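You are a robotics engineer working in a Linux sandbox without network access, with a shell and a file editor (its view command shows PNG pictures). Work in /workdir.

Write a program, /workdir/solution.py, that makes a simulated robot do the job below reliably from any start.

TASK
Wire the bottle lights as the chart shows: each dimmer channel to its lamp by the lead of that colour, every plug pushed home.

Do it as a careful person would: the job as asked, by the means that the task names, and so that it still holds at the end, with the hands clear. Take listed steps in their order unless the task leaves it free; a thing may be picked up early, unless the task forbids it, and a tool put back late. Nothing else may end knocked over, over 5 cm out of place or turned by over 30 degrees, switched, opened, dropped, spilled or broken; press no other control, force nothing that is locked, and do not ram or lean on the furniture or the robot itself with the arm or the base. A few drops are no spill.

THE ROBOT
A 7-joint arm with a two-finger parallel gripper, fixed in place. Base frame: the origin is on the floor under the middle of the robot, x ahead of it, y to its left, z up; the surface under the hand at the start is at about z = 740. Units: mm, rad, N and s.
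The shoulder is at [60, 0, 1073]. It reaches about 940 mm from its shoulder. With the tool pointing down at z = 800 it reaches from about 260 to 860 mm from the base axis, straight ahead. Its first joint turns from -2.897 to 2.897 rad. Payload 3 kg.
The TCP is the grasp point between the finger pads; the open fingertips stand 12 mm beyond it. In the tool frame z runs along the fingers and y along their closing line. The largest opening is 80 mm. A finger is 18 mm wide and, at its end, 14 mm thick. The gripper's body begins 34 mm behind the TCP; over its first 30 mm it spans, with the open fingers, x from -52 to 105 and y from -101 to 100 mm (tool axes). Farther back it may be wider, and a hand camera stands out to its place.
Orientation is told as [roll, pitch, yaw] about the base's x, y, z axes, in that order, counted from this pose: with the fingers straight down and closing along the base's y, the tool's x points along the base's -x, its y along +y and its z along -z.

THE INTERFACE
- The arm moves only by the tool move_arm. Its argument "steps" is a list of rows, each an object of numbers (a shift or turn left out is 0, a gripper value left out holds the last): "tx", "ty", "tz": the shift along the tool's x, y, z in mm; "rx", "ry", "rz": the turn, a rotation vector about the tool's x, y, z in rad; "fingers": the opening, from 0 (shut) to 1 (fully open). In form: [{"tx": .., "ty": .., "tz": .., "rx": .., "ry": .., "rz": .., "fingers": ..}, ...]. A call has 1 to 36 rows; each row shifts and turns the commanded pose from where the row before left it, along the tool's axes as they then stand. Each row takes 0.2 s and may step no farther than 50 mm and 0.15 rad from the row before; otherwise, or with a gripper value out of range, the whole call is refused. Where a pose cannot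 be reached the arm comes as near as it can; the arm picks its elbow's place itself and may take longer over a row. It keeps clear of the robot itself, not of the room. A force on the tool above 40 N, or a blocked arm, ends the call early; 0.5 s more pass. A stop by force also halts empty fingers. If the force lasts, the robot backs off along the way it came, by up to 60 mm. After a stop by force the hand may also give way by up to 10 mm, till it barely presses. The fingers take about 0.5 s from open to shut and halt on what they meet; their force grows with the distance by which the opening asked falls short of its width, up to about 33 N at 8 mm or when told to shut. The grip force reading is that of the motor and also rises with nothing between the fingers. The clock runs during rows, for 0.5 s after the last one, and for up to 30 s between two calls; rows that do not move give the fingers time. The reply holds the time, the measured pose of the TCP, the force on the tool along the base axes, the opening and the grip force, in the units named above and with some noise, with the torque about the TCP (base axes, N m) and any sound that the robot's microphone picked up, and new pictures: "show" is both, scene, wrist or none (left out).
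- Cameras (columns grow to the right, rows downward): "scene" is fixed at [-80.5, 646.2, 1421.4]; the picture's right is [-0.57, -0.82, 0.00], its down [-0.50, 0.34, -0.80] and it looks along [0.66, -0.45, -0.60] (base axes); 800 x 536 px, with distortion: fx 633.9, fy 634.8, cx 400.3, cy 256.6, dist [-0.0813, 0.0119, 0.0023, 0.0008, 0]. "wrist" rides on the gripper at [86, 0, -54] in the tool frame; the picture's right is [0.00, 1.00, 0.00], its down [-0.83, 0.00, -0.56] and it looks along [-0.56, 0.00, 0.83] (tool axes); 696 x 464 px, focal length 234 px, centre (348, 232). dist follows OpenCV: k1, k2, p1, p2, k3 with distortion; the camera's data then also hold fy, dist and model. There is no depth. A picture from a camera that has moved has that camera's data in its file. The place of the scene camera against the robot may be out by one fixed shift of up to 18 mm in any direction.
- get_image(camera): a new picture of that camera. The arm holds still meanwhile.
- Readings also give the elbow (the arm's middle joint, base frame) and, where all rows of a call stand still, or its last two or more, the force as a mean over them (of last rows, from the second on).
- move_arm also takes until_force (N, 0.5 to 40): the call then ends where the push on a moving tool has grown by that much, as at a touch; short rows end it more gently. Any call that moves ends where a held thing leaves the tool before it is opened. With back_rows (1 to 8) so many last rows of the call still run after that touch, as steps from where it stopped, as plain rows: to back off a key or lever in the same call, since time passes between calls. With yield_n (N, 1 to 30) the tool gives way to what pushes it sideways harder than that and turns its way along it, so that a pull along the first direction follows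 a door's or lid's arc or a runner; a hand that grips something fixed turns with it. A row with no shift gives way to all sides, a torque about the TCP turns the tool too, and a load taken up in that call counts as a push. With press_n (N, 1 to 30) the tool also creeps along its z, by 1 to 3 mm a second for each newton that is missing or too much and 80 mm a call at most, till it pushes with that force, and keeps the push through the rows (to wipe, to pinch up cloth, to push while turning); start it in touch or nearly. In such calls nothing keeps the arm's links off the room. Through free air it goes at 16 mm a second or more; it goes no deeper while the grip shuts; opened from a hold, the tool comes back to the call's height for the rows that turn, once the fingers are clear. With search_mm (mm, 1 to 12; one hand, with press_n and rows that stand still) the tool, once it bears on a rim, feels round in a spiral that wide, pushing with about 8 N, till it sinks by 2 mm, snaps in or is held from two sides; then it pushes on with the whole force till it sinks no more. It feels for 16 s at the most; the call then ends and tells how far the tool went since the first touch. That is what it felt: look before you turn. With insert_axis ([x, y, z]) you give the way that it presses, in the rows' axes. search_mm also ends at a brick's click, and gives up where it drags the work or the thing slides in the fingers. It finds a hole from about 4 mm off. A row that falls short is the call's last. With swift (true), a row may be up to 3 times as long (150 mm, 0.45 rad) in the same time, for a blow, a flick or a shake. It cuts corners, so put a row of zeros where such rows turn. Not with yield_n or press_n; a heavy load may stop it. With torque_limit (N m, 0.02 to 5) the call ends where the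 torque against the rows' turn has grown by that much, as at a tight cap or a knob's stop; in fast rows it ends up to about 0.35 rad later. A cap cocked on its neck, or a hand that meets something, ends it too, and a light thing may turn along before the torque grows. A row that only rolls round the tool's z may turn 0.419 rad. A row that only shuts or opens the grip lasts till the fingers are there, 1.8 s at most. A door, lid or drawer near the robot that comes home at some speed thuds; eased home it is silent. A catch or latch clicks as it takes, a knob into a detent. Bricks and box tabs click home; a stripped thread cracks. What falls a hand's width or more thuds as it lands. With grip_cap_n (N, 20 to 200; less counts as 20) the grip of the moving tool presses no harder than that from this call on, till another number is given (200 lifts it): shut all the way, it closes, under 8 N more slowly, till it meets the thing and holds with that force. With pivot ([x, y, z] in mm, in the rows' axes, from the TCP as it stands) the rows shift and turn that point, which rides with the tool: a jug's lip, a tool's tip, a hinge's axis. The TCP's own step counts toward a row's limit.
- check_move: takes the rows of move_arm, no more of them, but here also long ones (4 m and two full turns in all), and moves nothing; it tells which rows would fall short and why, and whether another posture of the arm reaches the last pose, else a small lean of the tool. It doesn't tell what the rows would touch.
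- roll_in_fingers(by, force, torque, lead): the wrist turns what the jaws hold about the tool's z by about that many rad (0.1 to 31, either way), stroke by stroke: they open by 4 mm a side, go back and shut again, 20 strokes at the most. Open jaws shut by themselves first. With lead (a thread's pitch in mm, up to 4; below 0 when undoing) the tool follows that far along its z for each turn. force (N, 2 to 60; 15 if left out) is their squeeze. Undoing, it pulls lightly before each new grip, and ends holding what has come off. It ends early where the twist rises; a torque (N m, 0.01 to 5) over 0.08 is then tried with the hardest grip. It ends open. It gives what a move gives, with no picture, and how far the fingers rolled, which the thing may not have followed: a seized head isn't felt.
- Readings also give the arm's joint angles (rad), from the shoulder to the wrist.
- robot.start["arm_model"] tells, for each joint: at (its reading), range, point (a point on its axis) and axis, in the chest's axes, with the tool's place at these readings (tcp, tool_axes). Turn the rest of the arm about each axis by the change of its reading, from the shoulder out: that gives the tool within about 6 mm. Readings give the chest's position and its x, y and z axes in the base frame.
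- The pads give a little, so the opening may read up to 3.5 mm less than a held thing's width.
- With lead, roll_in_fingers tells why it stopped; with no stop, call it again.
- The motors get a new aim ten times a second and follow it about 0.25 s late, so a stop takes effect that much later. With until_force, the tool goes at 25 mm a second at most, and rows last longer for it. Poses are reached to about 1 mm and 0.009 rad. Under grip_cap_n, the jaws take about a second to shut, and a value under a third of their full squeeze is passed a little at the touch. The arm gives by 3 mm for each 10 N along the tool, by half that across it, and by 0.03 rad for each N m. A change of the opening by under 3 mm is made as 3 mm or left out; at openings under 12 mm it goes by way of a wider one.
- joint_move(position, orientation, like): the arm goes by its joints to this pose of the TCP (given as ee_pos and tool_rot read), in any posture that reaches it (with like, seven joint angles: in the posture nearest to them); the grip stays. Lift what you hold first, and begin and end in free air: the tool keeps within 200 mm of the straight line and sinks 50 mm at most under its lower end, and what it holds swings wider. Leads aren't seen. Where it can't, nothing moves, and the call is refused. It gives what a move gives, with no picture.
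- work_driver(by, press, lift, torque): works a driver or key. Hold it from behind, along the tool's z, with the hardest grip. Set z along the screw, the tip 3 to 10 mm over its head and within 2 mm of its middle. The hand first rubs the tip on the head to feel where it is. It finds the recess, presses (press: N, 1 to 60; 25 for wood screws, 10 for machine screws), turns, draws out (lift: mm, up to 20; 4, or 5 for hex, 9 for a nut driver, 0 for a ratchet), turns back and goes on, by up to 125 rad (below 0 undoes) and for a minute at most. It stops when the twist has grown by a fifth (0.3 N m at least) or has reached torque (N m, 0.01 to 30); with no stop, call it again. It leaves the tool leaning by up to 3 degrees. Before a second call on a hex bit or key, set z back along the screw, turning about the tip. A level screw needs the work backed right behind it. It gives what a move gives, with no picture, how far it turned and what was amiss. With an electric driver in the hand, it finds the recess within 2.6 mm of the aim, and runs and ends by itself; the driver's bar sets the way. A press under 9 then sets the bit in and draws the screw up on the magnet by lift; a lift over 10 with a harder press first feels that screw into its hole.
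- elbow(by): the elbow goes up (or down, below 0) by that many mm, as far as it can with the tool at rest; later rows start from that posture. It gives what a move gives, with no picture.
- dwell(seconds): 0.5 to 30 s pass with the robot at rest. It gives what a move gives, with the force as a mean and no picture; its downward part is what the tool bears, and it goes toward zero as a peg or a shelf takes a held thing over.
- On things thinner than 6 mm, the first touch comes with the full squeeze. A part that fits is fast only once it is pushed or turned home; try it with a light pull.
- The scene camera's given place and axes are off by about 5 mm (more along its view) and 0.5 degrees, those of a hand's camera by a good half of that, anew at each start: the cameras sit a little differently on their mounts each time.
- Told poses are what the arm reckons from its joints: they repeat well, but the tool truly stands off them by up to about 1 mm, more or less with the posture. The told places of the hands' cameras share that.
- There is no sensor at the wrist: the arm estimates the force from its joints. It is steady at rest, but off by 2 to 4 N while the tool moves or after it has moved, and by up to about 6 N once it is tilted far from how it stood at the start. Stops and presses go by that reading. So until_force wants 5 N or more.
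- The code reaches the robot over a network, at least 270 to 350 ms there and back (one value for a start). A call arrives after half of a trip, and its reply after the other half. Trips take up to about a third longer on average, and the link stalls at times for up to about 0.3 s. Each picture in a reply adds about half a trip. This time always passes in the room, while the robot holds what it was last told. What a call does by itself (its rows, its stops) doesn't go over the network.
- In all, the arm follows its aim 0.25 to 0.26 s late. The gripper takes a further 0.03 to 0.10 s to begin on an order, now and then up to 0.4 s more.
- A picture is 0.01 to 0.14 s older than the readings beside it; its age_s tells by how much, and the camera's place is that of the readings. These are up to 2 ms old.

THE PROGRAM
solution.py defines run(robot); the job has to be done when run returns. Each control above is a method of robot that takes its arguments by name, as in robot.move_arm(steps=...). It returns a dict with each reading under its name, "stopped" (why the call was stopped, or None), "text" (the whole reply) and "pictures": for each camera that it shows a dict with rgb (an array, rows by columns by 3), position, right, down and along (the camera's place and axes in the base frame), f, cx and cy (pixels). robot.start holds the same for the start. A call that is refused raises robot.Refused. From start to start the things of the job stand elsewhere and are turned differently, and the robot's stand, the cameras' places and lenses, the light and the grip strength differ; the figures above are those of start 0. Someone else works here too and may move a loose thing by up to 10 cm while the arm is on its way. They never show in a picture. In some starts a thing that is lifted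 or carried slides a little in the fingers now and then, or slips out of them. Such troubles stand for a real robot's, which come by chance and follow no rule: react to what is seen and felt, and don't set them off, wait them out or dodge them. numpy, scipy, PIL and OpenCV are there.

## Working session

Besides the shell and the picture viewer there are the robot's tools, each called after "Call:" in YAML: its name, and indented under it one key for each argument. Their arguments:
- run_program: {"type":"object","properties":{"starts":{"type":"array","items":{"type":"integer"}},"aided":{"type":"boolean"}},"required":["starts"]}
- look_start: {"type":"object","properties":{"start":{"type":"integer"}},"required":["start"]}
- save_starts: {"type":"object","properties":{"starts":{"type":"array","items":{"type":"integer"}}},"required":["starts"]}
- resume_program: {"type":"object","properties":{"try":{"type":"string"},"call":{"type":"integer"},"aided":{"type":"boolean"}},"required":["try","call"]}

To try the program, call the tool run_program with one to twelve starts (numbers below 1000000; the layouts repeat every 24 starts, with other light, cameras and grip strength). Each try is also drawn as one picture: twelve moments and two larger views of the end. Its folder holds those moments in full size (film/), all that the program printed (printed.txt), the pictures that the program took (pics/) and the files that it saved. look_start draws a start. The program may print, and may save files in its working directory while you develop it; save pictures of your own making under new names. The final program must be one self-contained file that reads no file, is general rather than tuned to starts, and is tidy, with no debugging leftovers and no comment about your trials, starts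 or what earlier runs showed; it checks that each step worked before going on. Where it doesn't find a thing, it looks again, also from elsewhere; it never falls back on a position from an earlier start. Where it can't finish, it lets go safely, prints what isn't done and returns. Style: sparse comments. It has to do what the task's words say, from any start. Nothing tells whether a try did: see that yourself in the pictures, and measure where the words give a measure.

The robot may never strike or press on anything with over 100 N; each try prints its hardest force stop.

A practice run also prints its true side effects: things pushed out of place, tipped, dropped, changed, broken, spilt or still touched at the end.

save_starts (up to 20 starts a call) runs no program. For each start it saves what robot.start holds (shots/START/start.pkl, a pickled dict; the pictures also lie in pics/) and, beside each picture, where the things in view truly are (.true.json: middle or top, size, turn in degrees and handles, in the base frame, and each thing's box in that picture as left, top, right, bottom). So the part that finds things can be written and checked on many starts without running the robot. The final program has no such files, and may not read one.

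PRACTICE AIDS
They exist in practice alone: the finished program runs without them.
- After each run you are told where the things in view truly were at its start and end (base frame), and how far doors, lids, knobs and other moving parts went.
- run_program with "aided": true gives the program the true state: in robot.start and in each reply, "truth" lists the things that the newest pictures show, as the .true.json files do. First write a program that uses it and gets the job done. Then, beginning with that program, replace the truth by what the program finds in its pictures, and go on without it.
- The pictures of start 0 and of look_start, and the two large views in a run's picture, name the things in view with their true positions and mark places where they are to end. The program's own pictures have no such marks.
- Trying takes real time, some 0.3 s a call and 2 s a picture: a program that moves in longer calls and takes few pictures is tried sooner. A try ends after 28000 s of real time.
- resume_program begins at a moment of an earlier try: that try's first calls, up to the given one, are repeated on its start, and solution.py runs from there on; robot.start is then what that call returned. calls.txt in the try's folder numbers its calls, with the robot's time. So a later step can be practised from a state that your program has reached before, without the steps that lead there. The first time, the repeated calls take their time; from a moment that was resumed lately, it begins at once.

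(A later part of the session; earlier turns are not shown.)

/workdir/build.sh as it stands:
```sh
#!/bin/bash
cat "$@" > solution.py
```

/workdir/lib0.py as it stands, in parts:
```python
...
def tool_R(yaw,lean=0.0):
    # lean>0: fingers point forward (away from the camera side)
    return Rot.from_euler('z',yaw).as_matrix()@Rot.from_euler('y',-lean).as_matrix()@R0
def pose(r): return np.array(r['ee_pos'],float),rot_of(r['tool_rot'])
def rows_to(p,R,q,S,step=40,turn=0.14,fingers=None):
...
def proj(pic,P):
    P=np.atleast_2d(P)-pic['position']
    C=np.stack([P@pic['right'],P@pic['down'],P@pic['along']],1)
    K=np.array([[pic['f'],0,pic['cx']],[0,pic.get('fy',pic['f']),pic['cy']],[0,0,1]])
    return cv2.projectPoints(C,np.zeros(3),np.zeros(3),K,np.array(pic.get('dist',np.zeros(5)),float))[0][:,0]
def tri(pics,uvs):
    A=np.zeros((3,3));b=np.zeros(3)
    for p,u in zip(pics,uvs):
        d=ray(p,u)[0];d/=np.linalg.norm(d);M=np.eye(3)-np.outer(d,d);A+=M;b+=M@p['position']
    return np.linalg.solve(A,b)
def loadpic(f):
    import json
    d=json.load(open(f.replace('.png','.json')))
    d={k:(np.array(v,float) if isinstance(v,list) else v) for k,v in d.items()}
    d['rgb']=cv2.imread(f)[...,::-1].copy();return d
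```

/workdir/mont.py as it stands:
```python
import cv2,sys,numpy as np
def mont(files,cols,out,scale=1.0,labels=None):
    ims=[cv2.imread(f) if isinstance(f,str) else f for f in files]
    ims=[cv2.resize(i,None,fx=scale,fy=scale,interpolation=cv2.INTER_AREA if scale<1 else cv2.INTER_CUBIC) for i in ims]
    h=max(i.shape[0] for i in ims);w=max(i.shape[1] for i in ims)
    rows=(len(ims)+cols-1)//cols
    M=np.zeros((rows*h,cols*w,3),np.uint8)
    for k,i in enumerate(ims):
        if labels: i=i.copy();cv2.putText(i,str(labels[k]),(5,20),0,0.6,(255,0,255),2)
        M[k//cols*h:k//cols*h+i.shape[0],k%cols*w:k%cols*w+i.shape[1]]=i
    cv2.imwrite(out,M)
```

Call:
run_program:
  starts: [0]
  aided: true

```text
start 0: the program ran to its end; ended at 30 s after 14 calls; force stops 1, the hardest at 40 N; side effects: none; picture: runs/004_start0/film.png
truly, at the start (base frame, mm): red lead middle [541.0, 2.0, 743.0]; red plug middle [618.0, 83.0, 747.0], turned -61.0 degrees; red plug middle [650.0, 26.0, 747.0], turned -61.0 degrees; yellow lead middle [366.0, 392.0, 744.0]; yellow plug middle [469.0, 434.0, 748.0], turned -85.0 degrees; yellow plug middle [475.0, 368.0, 747.0], turned -85.0 degrees; blue lead middle [480.0, 287.0, 743.0]; blue plug middle [560.0, 365.0, 747.0], turned -64.0 degrees; blue plug middle [590.0, 305.0, 747.0], turned -64.0 degrees; white lead middle [701.0, -84.0, 743.0]; white plug middle [746.0, 17.0, 747.0], turned -41.0 degrees; white plug middle [796.0, -27.0, 747.0], turned -41.0 degrees; green lead middle [381.0, 457.0, 744.0]; green plug middle [451.0, 544.0, 747.0], turned -55.0 degrees; green plug middle [488.0, 490.0, 747.0], turned -56.0 degrees; orange lead middle [533.0, 94.0, 743.0]
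truly, at the end (base frame, mm): red lead middle [541.0, 2.0, 743.0]; red plug middle [618.0, 83.0, 747.0], turned -61.0 degrees; red plug middle [650.0, 26.0, 747.0], turned -61.0 degrees; yellow lead middle [366.0, 392.0, 744.0]; yellow plug middle [469.0, 434.0, 748.0], turned -85.0 degrees; yellow plug middle [475.0, 368.0, 747.0], turned -85.0 degrees; blue lead middle [480.0, 287.0, 743.0]; blue plug middle [560.0, 365.0, 747.0], turned -64.0 degrees; blue plug middle [590.0, 305.0, 747.0], turned -64.0 degrees; white lead middle [701.0, -84.0, 743.0]; white plug middle [746.0, 17.0, 747.0], turned -41.0 degrees; white plug middle [796.0, -27.0, 747.0], turned -41.0 degrees; green lead middle [381.0, 457.0, 744.0]; green plug middle [451.0, 544.0, 747.0], turned -55.0 degrees; green plug middle [488.0, 490.0, 747.0], turned -56.0 degrees; orange lead middle [533.0, 94.0, 743.0]
0.0, 0.005, 0.524] None 1.9 [0.185, 0.054, 0.134, 2.196, -0.01, 0.899, -0.197] [0.0, -1.3, 0.4]
time_s: 1.9
ee_pos: [569.7, 168.6, 1000.3]
tool_rot: [0.0, 0.005, 0.524]
wrist_force: [0.0, -1.3, 0.4]
ft_torque: [0.14, -0.11, 0.01]
finger_gap: 80.0
grasp_force: 0.0
joint angles: [0.185, 0.054, 0.134, 2.196, -0.01, 0.899, -0.197]
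elbow: [155.2, 28.9, 1383.9]
joints allow a turn about the tool's z of: [2.269, -3.316]
chest position: [0.1, -0.0, 1073.0]
chest axes: [[1.0, 0.0001, 0.0], [-0.0001, 1.0, 0.0], [0.0, 0.0, 1.0]]
[613.4 193.  900. ] [613.7, 193.1, 899.8] [-0.002, 0.0, 0.522] None 3.7 [0.209, 0.347, 0.129, 2.082, -0.07, 0.716, -0.138] [0.7, 0.8, 1.2]
[656.7 218.  800. ] [656.9, 217.8, 799.7] [-0.002, 0.0, 0.522] None 5.5 [0.25, 0.661, 0.103, 1.868, -0.113, 0.618, -0.099] [1.1, 1.4, -0.6]
[626.7 270.  800. ] [627.1, 270.1, 800.8] [-0.003, -0.002, 0.522] None 7.0 [0.335, 0.642, 0.112, 1.901, -0.122, 0.602, 0.003] [0.5, -2.1, 0.6]
[626.7 270.  800. ] [627.1, 270.0, 800.6] [-0.002, -0.002, 0.522] None 8.8 [0.335, 0.642, 0.112, 1.901, -0.122, 0.602, 0.002] [0.7, -2.3, 0.5]
[531.7 434.5 800. ] [531.9, 434.3, 800.4] [0.0, -0.002, 0.522] None 11.1 [0.611, 0.675, 0.138, 1.843, -0.148, 0.632, 0.316] [0.9, -0.1, 0.5]
[556.7 391.2 800. ] [557.2, 390.9, 800.0] [0.002, -0.403, 0.522] None 12.9 [0.723, 0.623, -0.093, 2.128, -0.307, -0.007, 0.445] [1.9, -1.5, 1.5]
[756.7  44.8 800. ] [756.9, 43.8, 800.8] [0.0, -0.403, 0.522] None 16.6 [-0.405, 0.824, 0.447, 1.84, -0.37, 0.216, -0.316] [1.0, -0.2, 1.8]
[796.7 -24.5 800. ] [797.3, -25.2, 800.6] [0.002, -0.403, 0.522] None 18.3 [-0.508, 0.932, 0.497, 1.646, -0.346, 0.344, -0.466] [1.0, 0.1, 2.9]
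[796.7 -24.5 800. ] [797.0, -25.3, 799.8] [-0.002, 0.0, 0.522] None 20.1 [-0.293, 0.977, 0.353, 1.328, -0.377, 0.899, -0.37] [0.2, 0.1, 1.3]
[560. 365. 790.] [559.8, 364.2, 791.0] [-0.002, 0.004, 0.457] None 23.7 [0.22, 0.696, 0.414, 1.915, -0.459, 0.628, 0.469] [1.5, -0.8, 2.1]
[560. 365. 770.] [560.0, 364.3, 771.0] [-0.002, 0.004, 0.457] None 25.1 [0.237, 0.74, 0.393, 1.899, -0.476, 0.599, 0.48] [-0.3, -0.7, 0.9]
[560. 365. 770.] [558.9, 360.4, 771.9] [-0.026, -0.014, 1.057] stopped in row 7: the force on the tool passed its limit at 40 N (the readings are from after the stop); the commanded pose is now the measured one 27.3 [0.15, 0.752, 0.471, 1.92, -0.62, 0.592, -0.024] [0.2, -0.6, 0.9]
[560. 365. 900.] [556.5, 360.1, 901.0] [0.003, -0.018, 0.019] None 30.0 [0.229, 0.44, 0.419, 1.983, -0.267, 0.754, 0.787] [1.8, -0.2, -0.7]
```

```bash
cd /workdir; ls runs/004_start0 runs/004_start0/pics; head -c 600 runs/004_start0/calls.txt; python3 -c "
from mont import *
import glob
f=sorted(glob.glob('runs/004_start0/pics/*wrist.png'))
mont(f[1:7],2,'tmp/m0.png',1.3,[x[-13:-4] for x in f[1:7]])
mont(f[7:13],2,'tmp/m1.png',1.3,[x[-13:-4] for x in f[7:13]])
"
```

```text
runs/004_start0:
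calls.txt
film
film.png
pics
printed.txt
solution.py

runs/004_start0/pics:
000_scene.json
000_scene.png
000_wrist.json
000_wrist.png
001_wrist.json
001_wrist.png
002_wrist.json
002_wrist.png
003_wrist.json
003_wrist.png
005_wrist.json
005_wrist.png
006_scene.json
006_scene.png
006_wrist.json
006_wrist.png
007_wrist.json
007_wrist.png
008_scene.json
008_scene.png
008_wrist.json
008_wrist.png
009_wrist.json
009_wrist.png
010_wrist.json
010_wrist.png
012_wrist.json
012_wrist.png
013_wrist.json
013_wrist.png
015_wrist.json
015_wrist.png
016_wrist.json
016_wrist.png
017_wrist.json
017_wrist.png
1 1.9 s move_arm
2 3.7 s move_arm
3 5.5 s move_arm
4 7.0 s move_arm
5 8.8 s move_arm
6 11.1 s move_arm
7 12.9 s move_arm
8 16.6 s move_arm
9 18.3 s move_arm
10 20.1 s move_arm
11 23.7 s move_arm
12 25.1 s move_arm
13 27.3 s move_arm
14 30.0 s move_arm
```

View /workdir/tmp/m0.png

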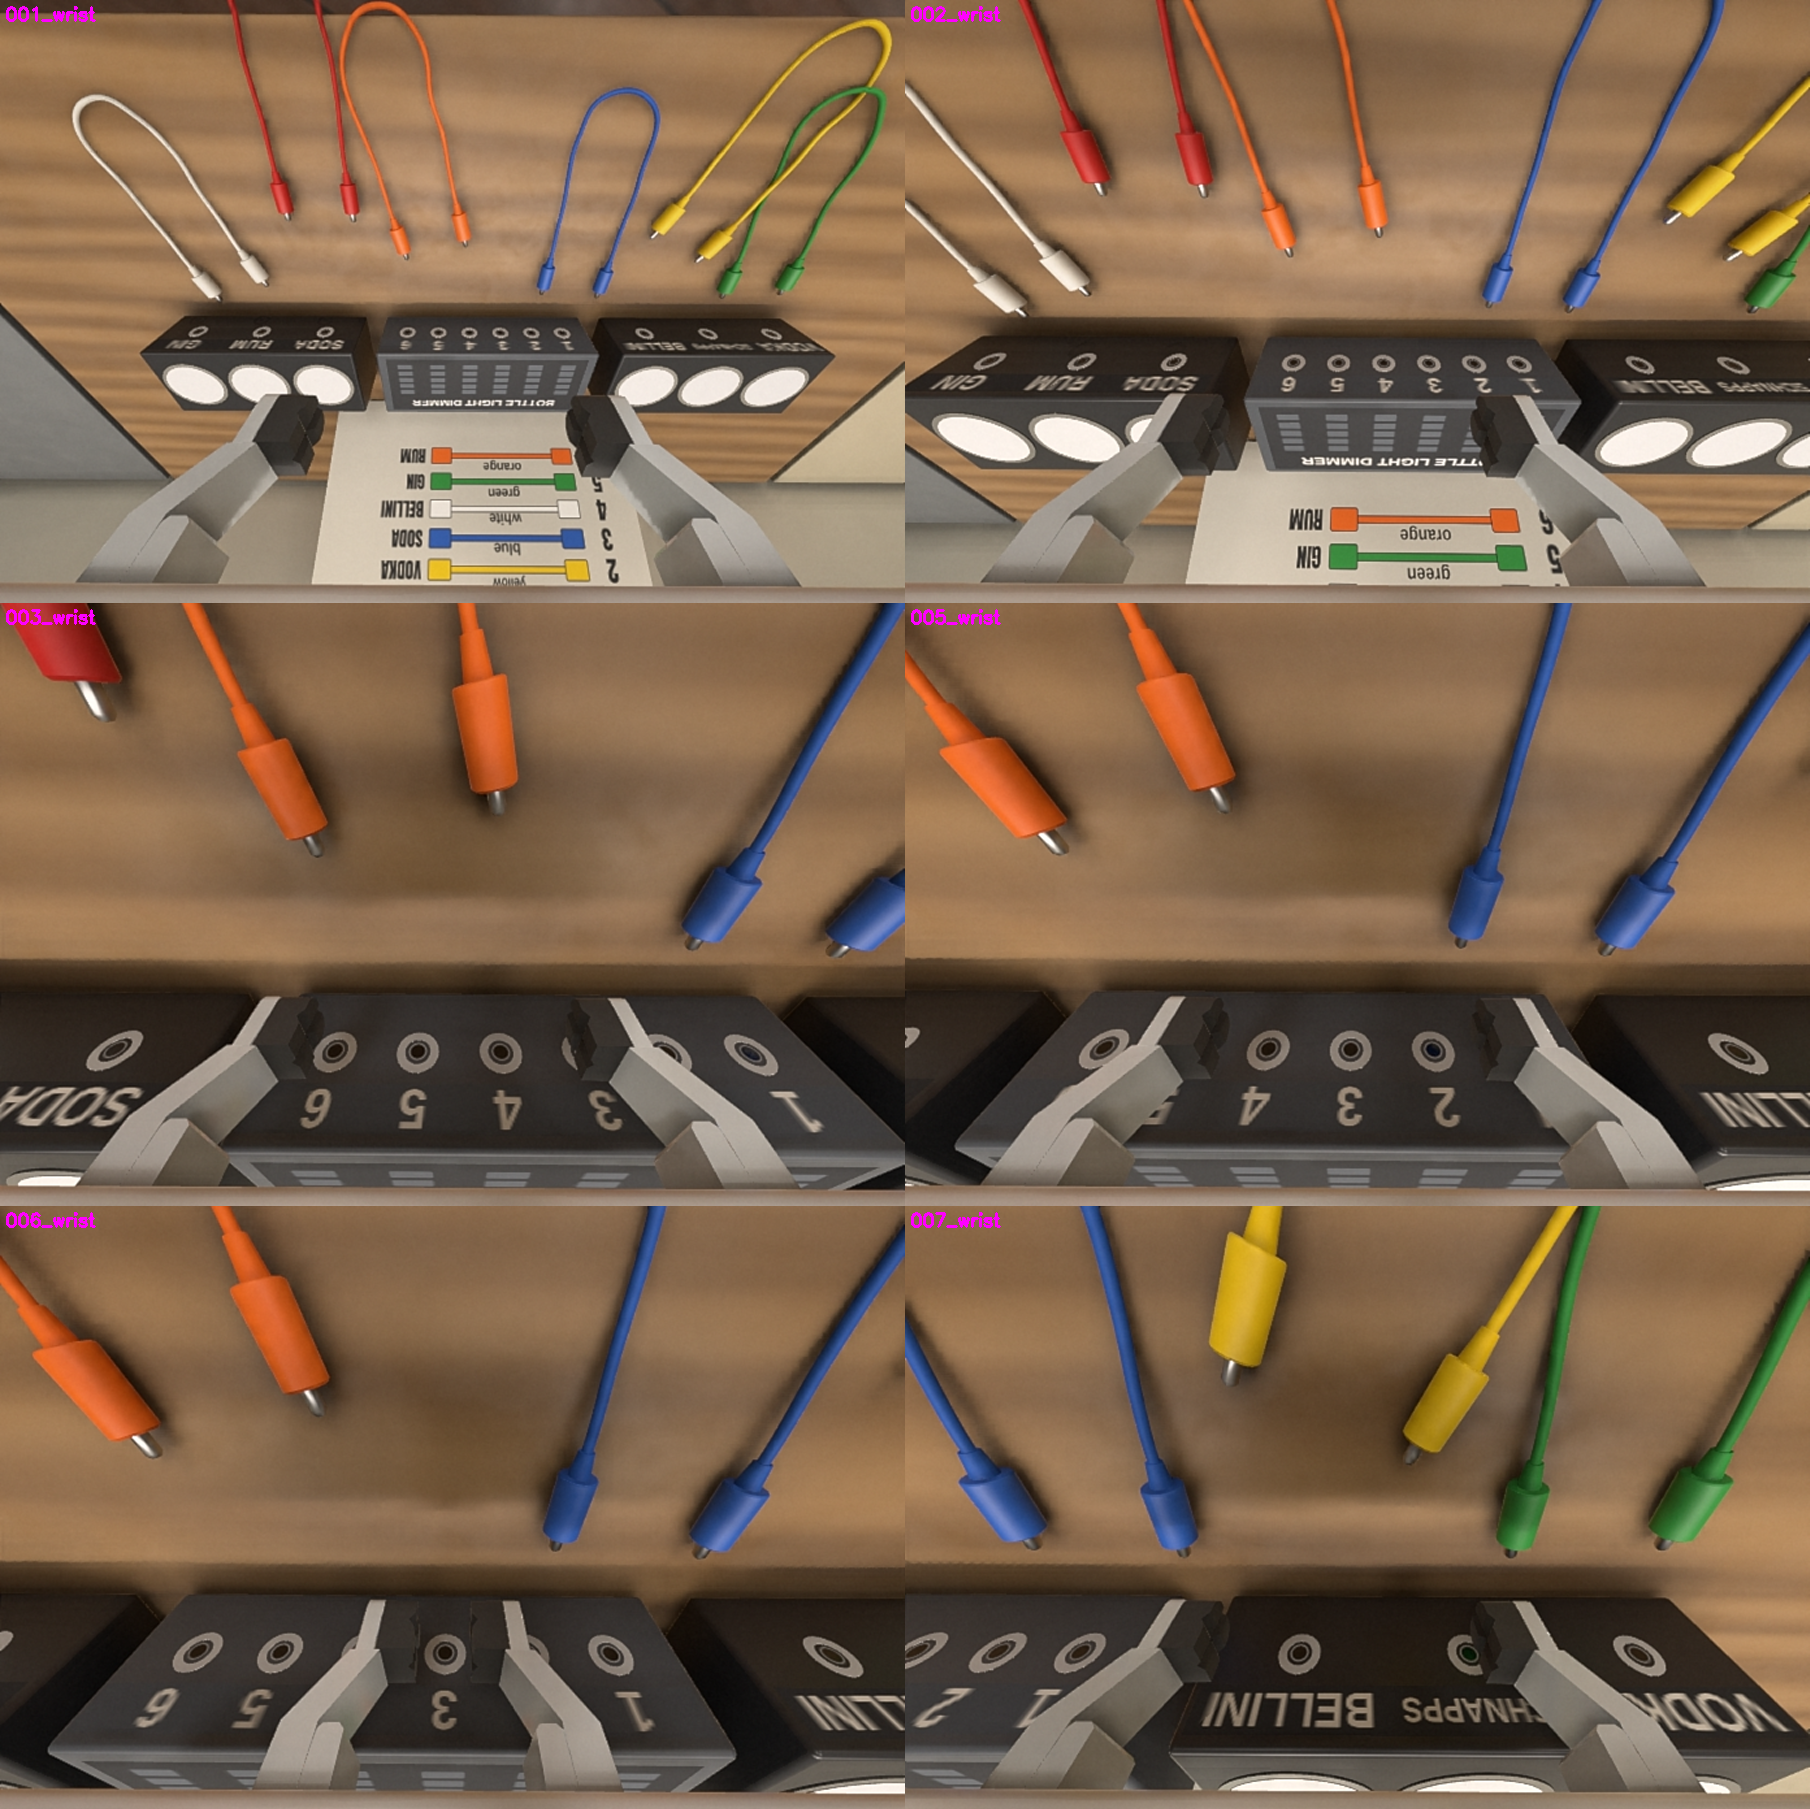

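View /workdir/tmp/m1.png

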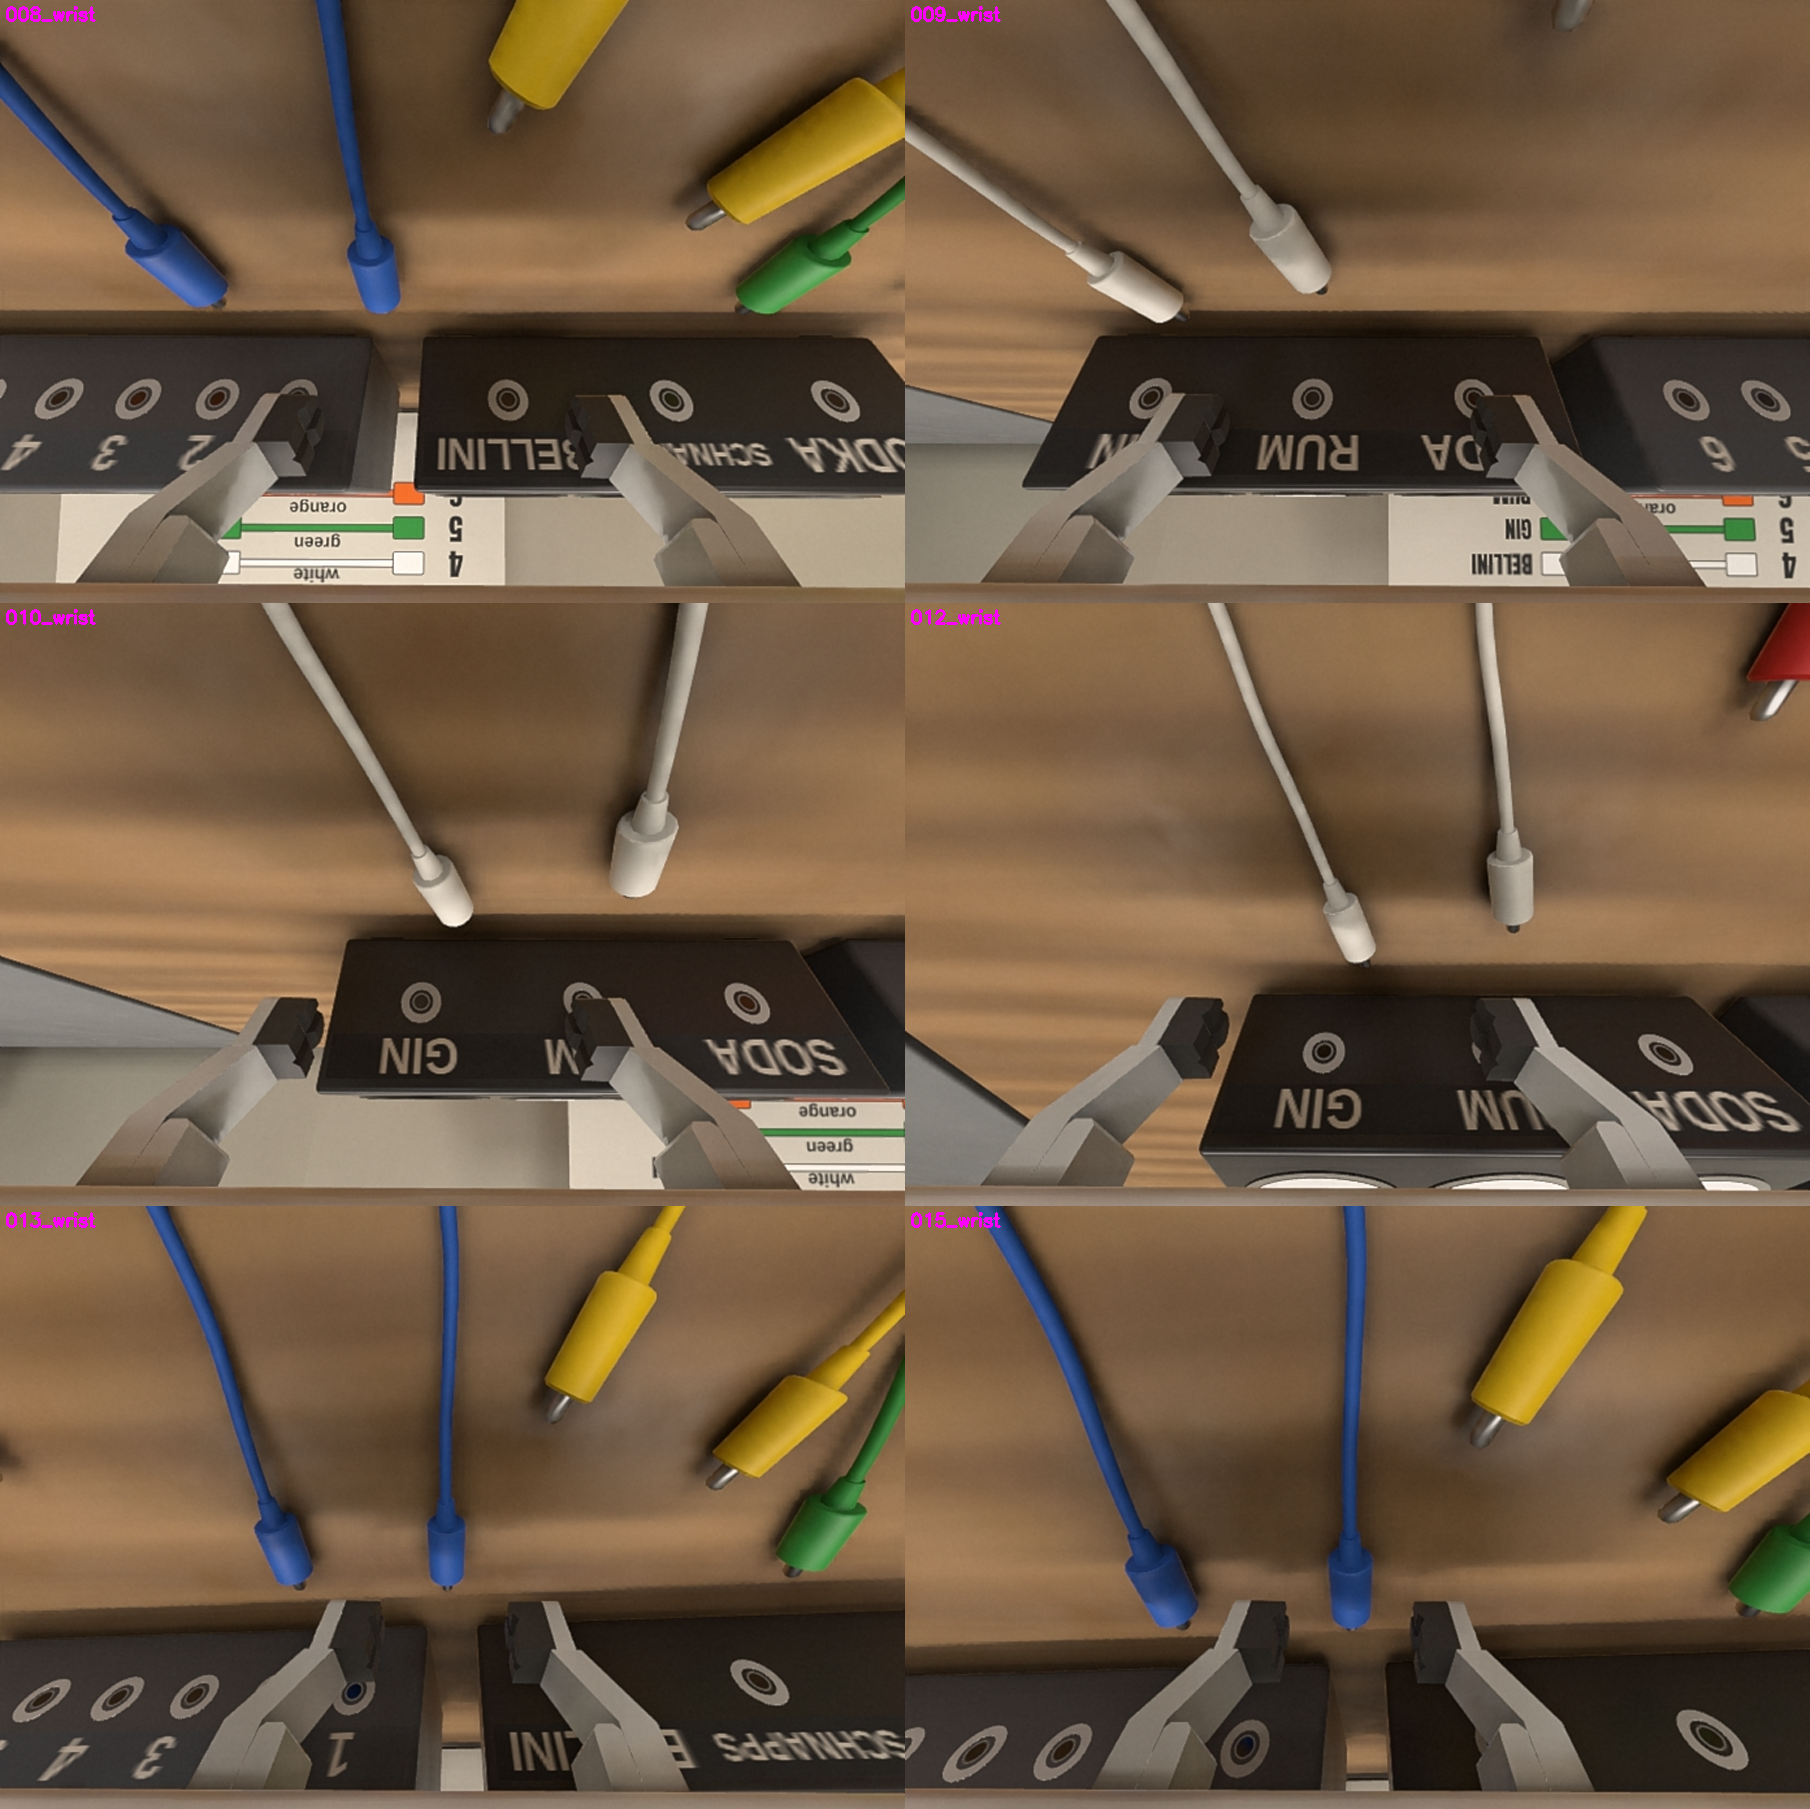

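```bash
cd /workdir; cat > meas.py <<'E'
from lib0 import *
P={k:loadpic(f'runs/004_start0/pics/{k:03d}_wrist.png') for k in [1,2,3,5,6,7,8,9,10,12,13,15,16,17]}
yaw=np.radians(30);n=np.array([np.cos(yaw),np.sin(yaw),0]);l=np.array([-n[1],n[0],0]);z=np.array([0,0,1.])
c=np.array([700,243,0.])
def loc(p): return np.round([(p-c)@n,(p-c)@l,p[2]],1)
def m(k,x,y):
    i=[1,2,3,5,6,7].index(k) if k<8 else [8,9,10,12,13,15].index(k)
    return ((x-(i%2)*905+.5)/1.3-.5,(y-(i//2)*603+.5)/1.3-.5)
def T(*a): return loc(tri([P[x[0]] for x in a],[m(*x) for x in a]))
if __name__=='__main__':
  print('4',T((2,1384,363),(3,500,1052),(5,1268,1050)))
  print('5',T((2,1338,362),(3,418,1052),(6,280,1653)))
  print('6',T((2,1294,362),(3,335,1051),(6,197,1653)))
  print('1',T((2,1518,364),(3,750,1055),(6,611,1655)))
  print('bell',T((2,1637,365),(5,1737,1055),(7,1299,1653)))
  print('vodka',T((1,771,333),(7,1640,1657),(8,835,401)))
  print('soda',T((2,1173,361),(3,115,1050),(10,747,1002)))
  print('gin',T((2,989,360),(10,421,1002),(12,1323,1052)))
  print('corner',T((2,1581,401),(6,737,1754)),T((2,1243,400),(6,48,1750)),T((10,316,1089),(12,1200,1151)))
# rectified face
def face(k,d,u0,u1,s=6):
    U,Z=np.meshgrid(np.arange(u0,u1,1/s),np.arange(815,735,-1/s))
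    X=c+d*n-U.reshape(-1,1)*l+Z.reshape(-1,1)*z
    uv=proj(P[k],X).astype(np.float32).reshape(*U.shape,2)
    return cv2.remap(P[k]['rgb'][...,::-1],uv,None,cv2.INTER_CUBIC)
def top(k,ctr,dirn,s=10):
    d=np.array([np.cos(dirn),np.sin(dirn),0]);e=np.array([d[1],-d[0],0])
    U,V=np.meshgrid(np.arange(-50,40,1/s),np.arange(-15,15,1/s))
    X=ctr+U.reshape(-1,1)*d+V.reshape(-1,1)*e
    uv=proj(P[k],X).astype(np.float32).reshape(*U.shape,2)
    im=cv2.remap(P[k]['rgb'][...,::-1],uv,None,cv2.INTER_CUBIC)
    for x in range(0,900,50): cv2.line(im,(x,0),(x,20 if x%100 else 40),(255,255,255),1)
    return im
if __name__=='__main__':
  from mont import mont
  mont([top(k,np.array([475,368,747.5]),np.radians(5)) for k in (7,13,15,17)]+[top(k,np.array([560,365,747.5]),np.radians(26)) for k in (15,17)],2,'tmp/m0.png')
E
python3 meas.py
```

```text
4 [ -7.8  20.9 780. ]
5 [ -8.7 -15.2 780.2]
6 [ -9.5 -50.6 780.6]
1 [ -7.4 128.9 780.6]
bell [ -7.1 224.3 780.6]
vodka [ -6.3 375.5 779.6]
soda [  -9.5 -147.1  779.6]
gin [  -9.4 -295.5  779.5]
corner [ -6.6 158.1 815.3] [ -5.6 -81.5 814.1] [   2.  -339.1  812.3]
```

View /workdir/tmp/m0.png

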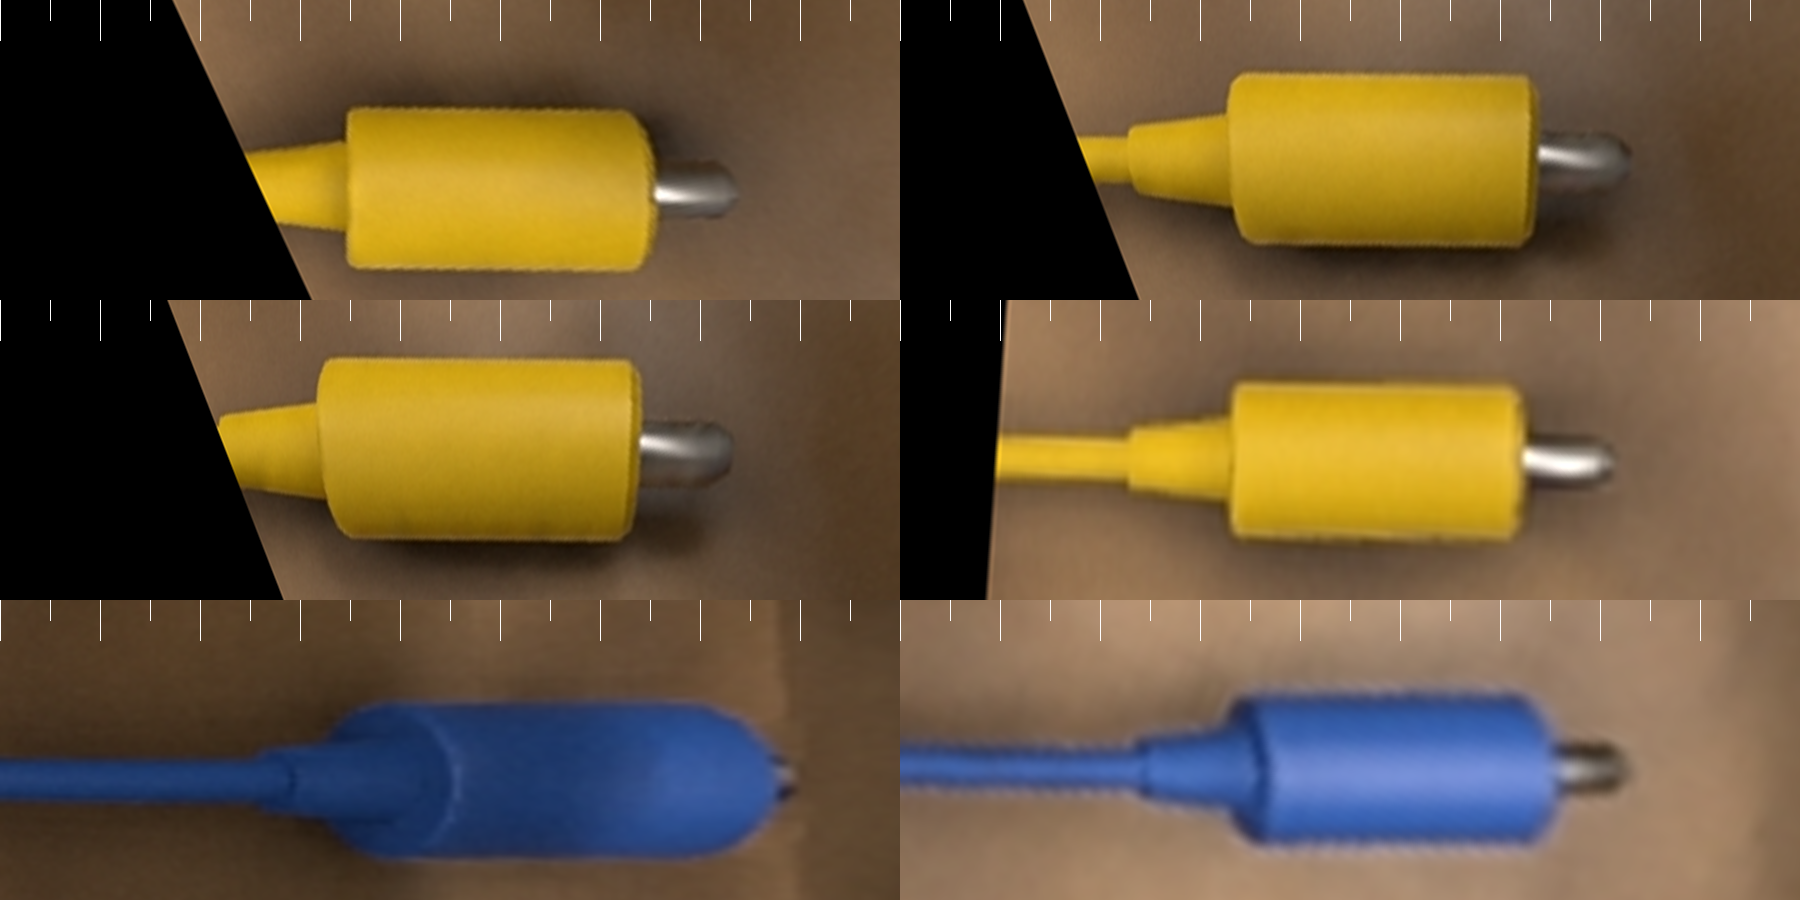

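View /workdir/runs/004_start0/film.png

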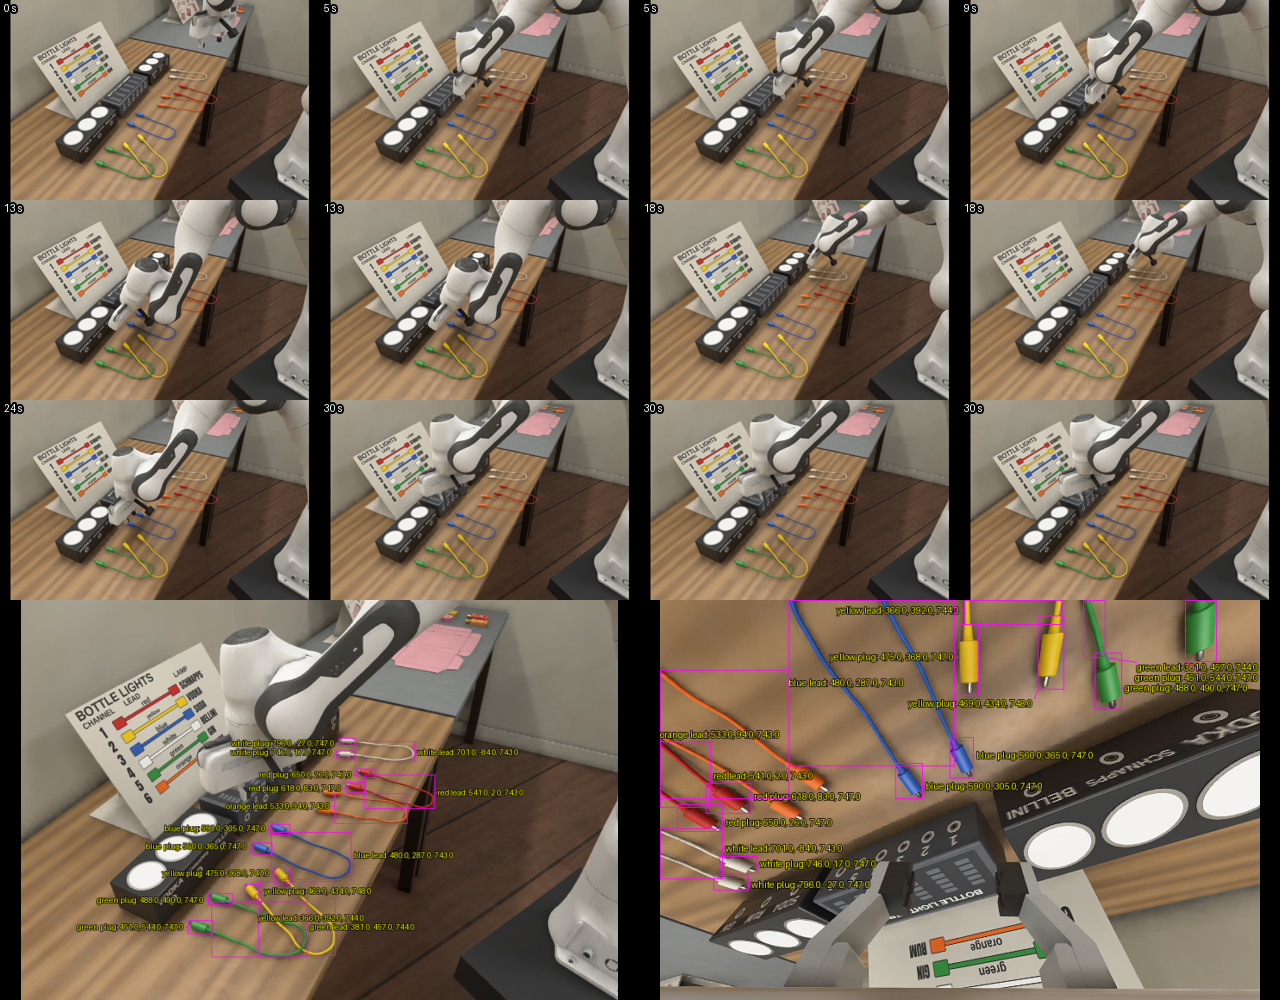

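```bash
cd /workdir; cat > arm0.py <<'E'

class Arm:
    def __init__(s,robot):
        s.robot=robot;s.r=robot.start;s.p,s.R=pose(s.r)
    def note(s,r,tag=''):
        s.r=r
        if r['stopped'] or 'commanded pose is now' in r['text']: s.p,s.R=pose(r)
        extra=[x for x in r['text'].split('\n') if x.split(':')[0] not in ('time_s','ee_pos','tool_rot','wrist_force','ft_torque','finger_gap','grasp_force','joint angles','elbow','chest position','chest axes',"joints allow a turn about the tool's z of")]
        print(tag,r['time_s'],'cmd',np.round(s.p,1),r['ee_pos'],r['tool_rot'],'F',r['wrist_force'],'gap',r['finger_gap'],r['grasp_force'],r['stopped'],extra)
        return r
    def go(s,q,S=None,show='none',step=40,turn=0.14,fingers=None,tag='',wait=1,**k):
        q=np.array(q,float);S=s.R if S is None else S
        rows=rows_to(s.p,s.R,q,S,step,turn,fingers)+[{}]*wait
        while len(rows)>36:
            s.robot.move_arm(steps=rows[:36],**k);rows=rows[36:]
        r=s.robot.move_arm(steps=rows,show=show,**k)
        s.p,s.R=q,S
        return s.note(r,tag)
    def grip(s,f,show='none',**k):
        return s.note(s.robot.move_arm(steps=[{'fingers':f}],show=show,**k),'grip')
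def truth(r,name):
    return [t for t in r.get('truth',[]) if t['name']==name]
Z=np.array([0,0,1.])
def hd(a): return np.array([np.cos(a),np.sin(a),0])
E
cat > ex2.py <<'E'
import time
def run(robot):
    A=Arm(robot)
    yaw=np.radians(30.25);n=hd(yaw);l=hd(yaw+np.pi/2)
    c=np.array([700,243,0.])-8.2*hd(np.radians(30))+39*l
    A.go([300,350,1150],tool_R(np.radians(56)))
    A.go([130,500,1150],tool_R(np.radians(56)),show='scene')
    A.go([130,500,1150],tool_R(np.radians(-34)),show='scene')
    A.go([400,350,1050],tool_R(np.radians(26)))
    lean=0.25
    a=np.radians(26);P=np.array([590,305,747.5])
    g=P-3*hd(a);g[2]=755.5
    A.go(g+60*Z-20*hd(a),tool_R(a,lean),fingers=0.4,show='wrist')
    A.go(g,show='wrist',until_force=10)
    A.grip(0,show='wrist')
    r=A.go(g+30*Z,show='both',step=15);print(truth(r,'blue plug'))
    S=c+18*l+780*Z
    r=A.go(S-45*n+8*Z,tool_R(yaw,lean),show='both',step=20);print(truth(r,'blue plug'))
    r=A.go(S-33*n+8*Z,show='wrist',step=5);print(truth(r,'blue plug'))
    for d in range(30,12,-2):
        r=A.go(S-d*n+8*Z,step=2,wait=2,tag=str(d))
        if np.linalg.norm(r['wrist_force'])>28: break
    r=A.go(A.p,show='both');print(truth(r,'blue plug'))
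    A.grip(0.27,show='wrist')
    r=A.go(A.p+50*Z-20*n,show='both',step=15);print(truth(r,'blue plug'))
    r=A.go(A.p+100*Z-20*n,tool_R(yaw),fingers=1,show='both');print(truth(r,'blue plug'))
E
./build.sh lib0.py arm0.py ex2.py
```

```text
(no output)
```

Call:
run_program:
  starts: [0]
  aided: true

```text
start 0: the program ran to its end; ended at 47 s after 23 calls; force stops 0; side effects: none; picture: runs/005_start0/film.png
truly, at the start (base frame, mm): red lead middle [541.0, 2.0, 743.0]; red plug middle [618.0, 83.0, 747.0], turned -61.0 degrees; red plug middle [650.0, 26.0, 747.0], turned -61.0 degrees; yellow lead middle [366.0, 392.0, 744.0]; yellow plug middle [469.0, 434.0, 748.0], turned -85.0 degrees; yellow plug middle [475.0, 368.0, 747.0], turned -85.0 degrees; blue lead middle [480.0, 287.0, 743.0]; blue plug middle [560.0, 365.0, 747.0], turned -64.0 degrees; blue plug middle [590.0, 305.0, 747.0], turned -64.0 degrees; white lead middle [701.0, -84.0, 743.0]; white plug middle [746.0, 17.0, 747.0], turned -41.0 degrees; white plug middle [796.0, -27.0, 747.0], turned -41.0 degrees; green lead middle [381.0, 457.0, 744.0]; green plug middle [451.0, 544.0, 747.0], turned -55.0 degrees; green plug middle [488.0, 490.0, 747.0], turned -56.0 degrees; orange lead middle [533.0, 94.0, 743.0]
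truly, at the end (base frame, mm): red lead middle [541.0, 2.0, 743.0]; red plug middle [618.0, 83.0, 747.0], turned -61.0 degrees; red plug middle [650.0, 26.0, 747.0], turned -61.0 degrees; yellow lead middle [366.0, 392.0, 744.0]; yellow plug middle [469.0, 434.0, 748.0], turned -85.0 degrees; yellow plug middle [475.0, 368.0, 747.0], turned -85.0 degrees; blue lead middle [522.0, 254.0, 743.0]; blue plug middle [563.0, 365.0, 748.0], turned -45.0 degrees; blue plug middle [642.0, 278.0, 748.0], turned -61.0 degrees; white lead middle [701.0, -84.0, 743.0]; white plug middle [746.0, 17.0, 747.0], turned -41.0 degrees; white plug middle [796.0, -27.0, 747.0], turned -41.0 degrees; green lead middle [381.0, 457.0, 744.0]; green plug middle [451.0, 544.0, 747.0], turned -55.0 degrees; green plug middle [488.0, 490.0, 747.0], turned -56.0 degrees; orange lead middle [533.0, 94.0, 743.0]
None ['mean force: [1.92, -0.79, 0.83]']
26 29.7 cmd [641.7 275.  788. ] [642.1, 274.4, 788.0] [-0.002, -0.255, 0.526] F [1.4, -0.4, 1.1] gap 13.7 32.7 None ['mean force: [1.29, -0.19, 1.14]']
24 31.3 cmd [643.5 276.  788. ] [644.1, 276.0, 788.2] [-0.002, -0.255, 0.526] F [1.1, 0.2, 1.1] gap 13.7 32.8 None ['mean force: [0.83, 0.17, 1.2]']
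22 33.0 cmd [645.2 277.1 788. ] [644.3, 275.9, 788.1] [-0.002, -0.25, 0.527] F [-4.8, -3.2, 3.2] gap 13.7 33.0 None ['mean force: [-4.85, -3.24, 3.29]']
20 34.6 cmd [646.9 278.1 788. ] [644.3, 275.9, 788.2] [-0.002, -0.244, 0.527] F [-9.8, -5.7, 3.7] gap 13.7 33.4 None ['mean force: [-10.0, -5.8, 3.7]']
18 36.2 cmd [648.6 279.1 788. ] [644.3, 275.9, 788.3] [-0.002, -0.242, 0.528] F [-16.1, -8.7, 5.5] gap 13.7 32.7 None ['mean force: [-15.99, -8.91, 5.54]']
16 37.6 cmd [650.4 280.1 788. ] [644.3, 276.0, 788.2] [-0.002, -0.241, 0.527] F [-17.9, -10.7, 6.0] gap 13.7 32.8 None ['mean force: [-17.93, -10.75, 6.03]']
14 39.2 cmd [652.1 281.1 788. ] [645.1, 276.7, 786.4] [-0.002, -0.236, 0.527] F [-20.1, -11.1, 2.9] gap 13.7 33.0 None ['mean force: [-20.18, -11.13, 3.04]']
 40.5 cmd [652.1 281.1 788. ] [645.1, 276.7, 786.4] [-0.002, -0.236, 0.527] F [-20.0, -11.0, 2.9] gap 13.7 32.8 None ['mean force: [-19.96, -11.13, 2.95]']
[{'name': 'blue plug', 'centre': [563.0, 365.0, 748.0], 'size': [15.0, 15.0, 48.0], 'yaw': -46.0, 'tilt': 90, 'foot_top_z': [739.0, 756.0]}, {'name': 'blue plug', 'centre': [646.0, 277.0, 779.0], 'size': [15.0, 15.0, 48.0], 'yaw': -60.0, 'tilt': 93, 'foot_top_z': [770.0, 788.0]}]
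grip 43.0 cmd [652.1 281.1 788. ] [645.0, 276.6, 785.6] [-0.002, -0.236, 0.527] F [1.3, -0.6, 0.3] gap 21.6 0.1 None ['mean force: [1.15, -0.48, 0.26]']
 45.1 cmd [634.8 271.  838. ] [634.9, 270.7, 838.1] [-0.003, -0.253, 0.529] F [1.5, 0.1, 0.6] gap 21.6 0.1 None []
[{'name': 'blue plug', 'centre': [563.0, 365.0, 748.0], 'size': [15.0, 15.0, 48.0], 'yaw': -45.0, 'tilt': 90, 'foot_top_z': [740.0, 755.0]}, {'name': 'blue plug', 'centre': [642.0, 278.0, 748.0], 'size': [15.0, 15.0, 48.0], 'yaw': -61.0, 'tilt': 90, 'foot_top_z': [740.0, 755.0]}]
 47.0 cmd [617.5 260.9 938. ] [617.6, 260.8, 938.4] [0.002, -0.002, 0.525] F [0.9, 0.1, 0.4] gap 79.8 0.0 None []
[{'name': 'blue plug', 'centre': [563.0, 365.0, 748.0], 'size': [15.0, 15.0, 48.0], 'yaw': -45.0, 'tilt': 90, 'foot_top_z': [740.0, 755.0]}, {'name': 'blue plug', 'centre': [642.0, 278.0, 748.0], 'size': [15.0, 15.0, 48.0], 'yaw': -61.0, 'tilt': 90, 'foot_top_z': [740.0, 755.0]}]
```

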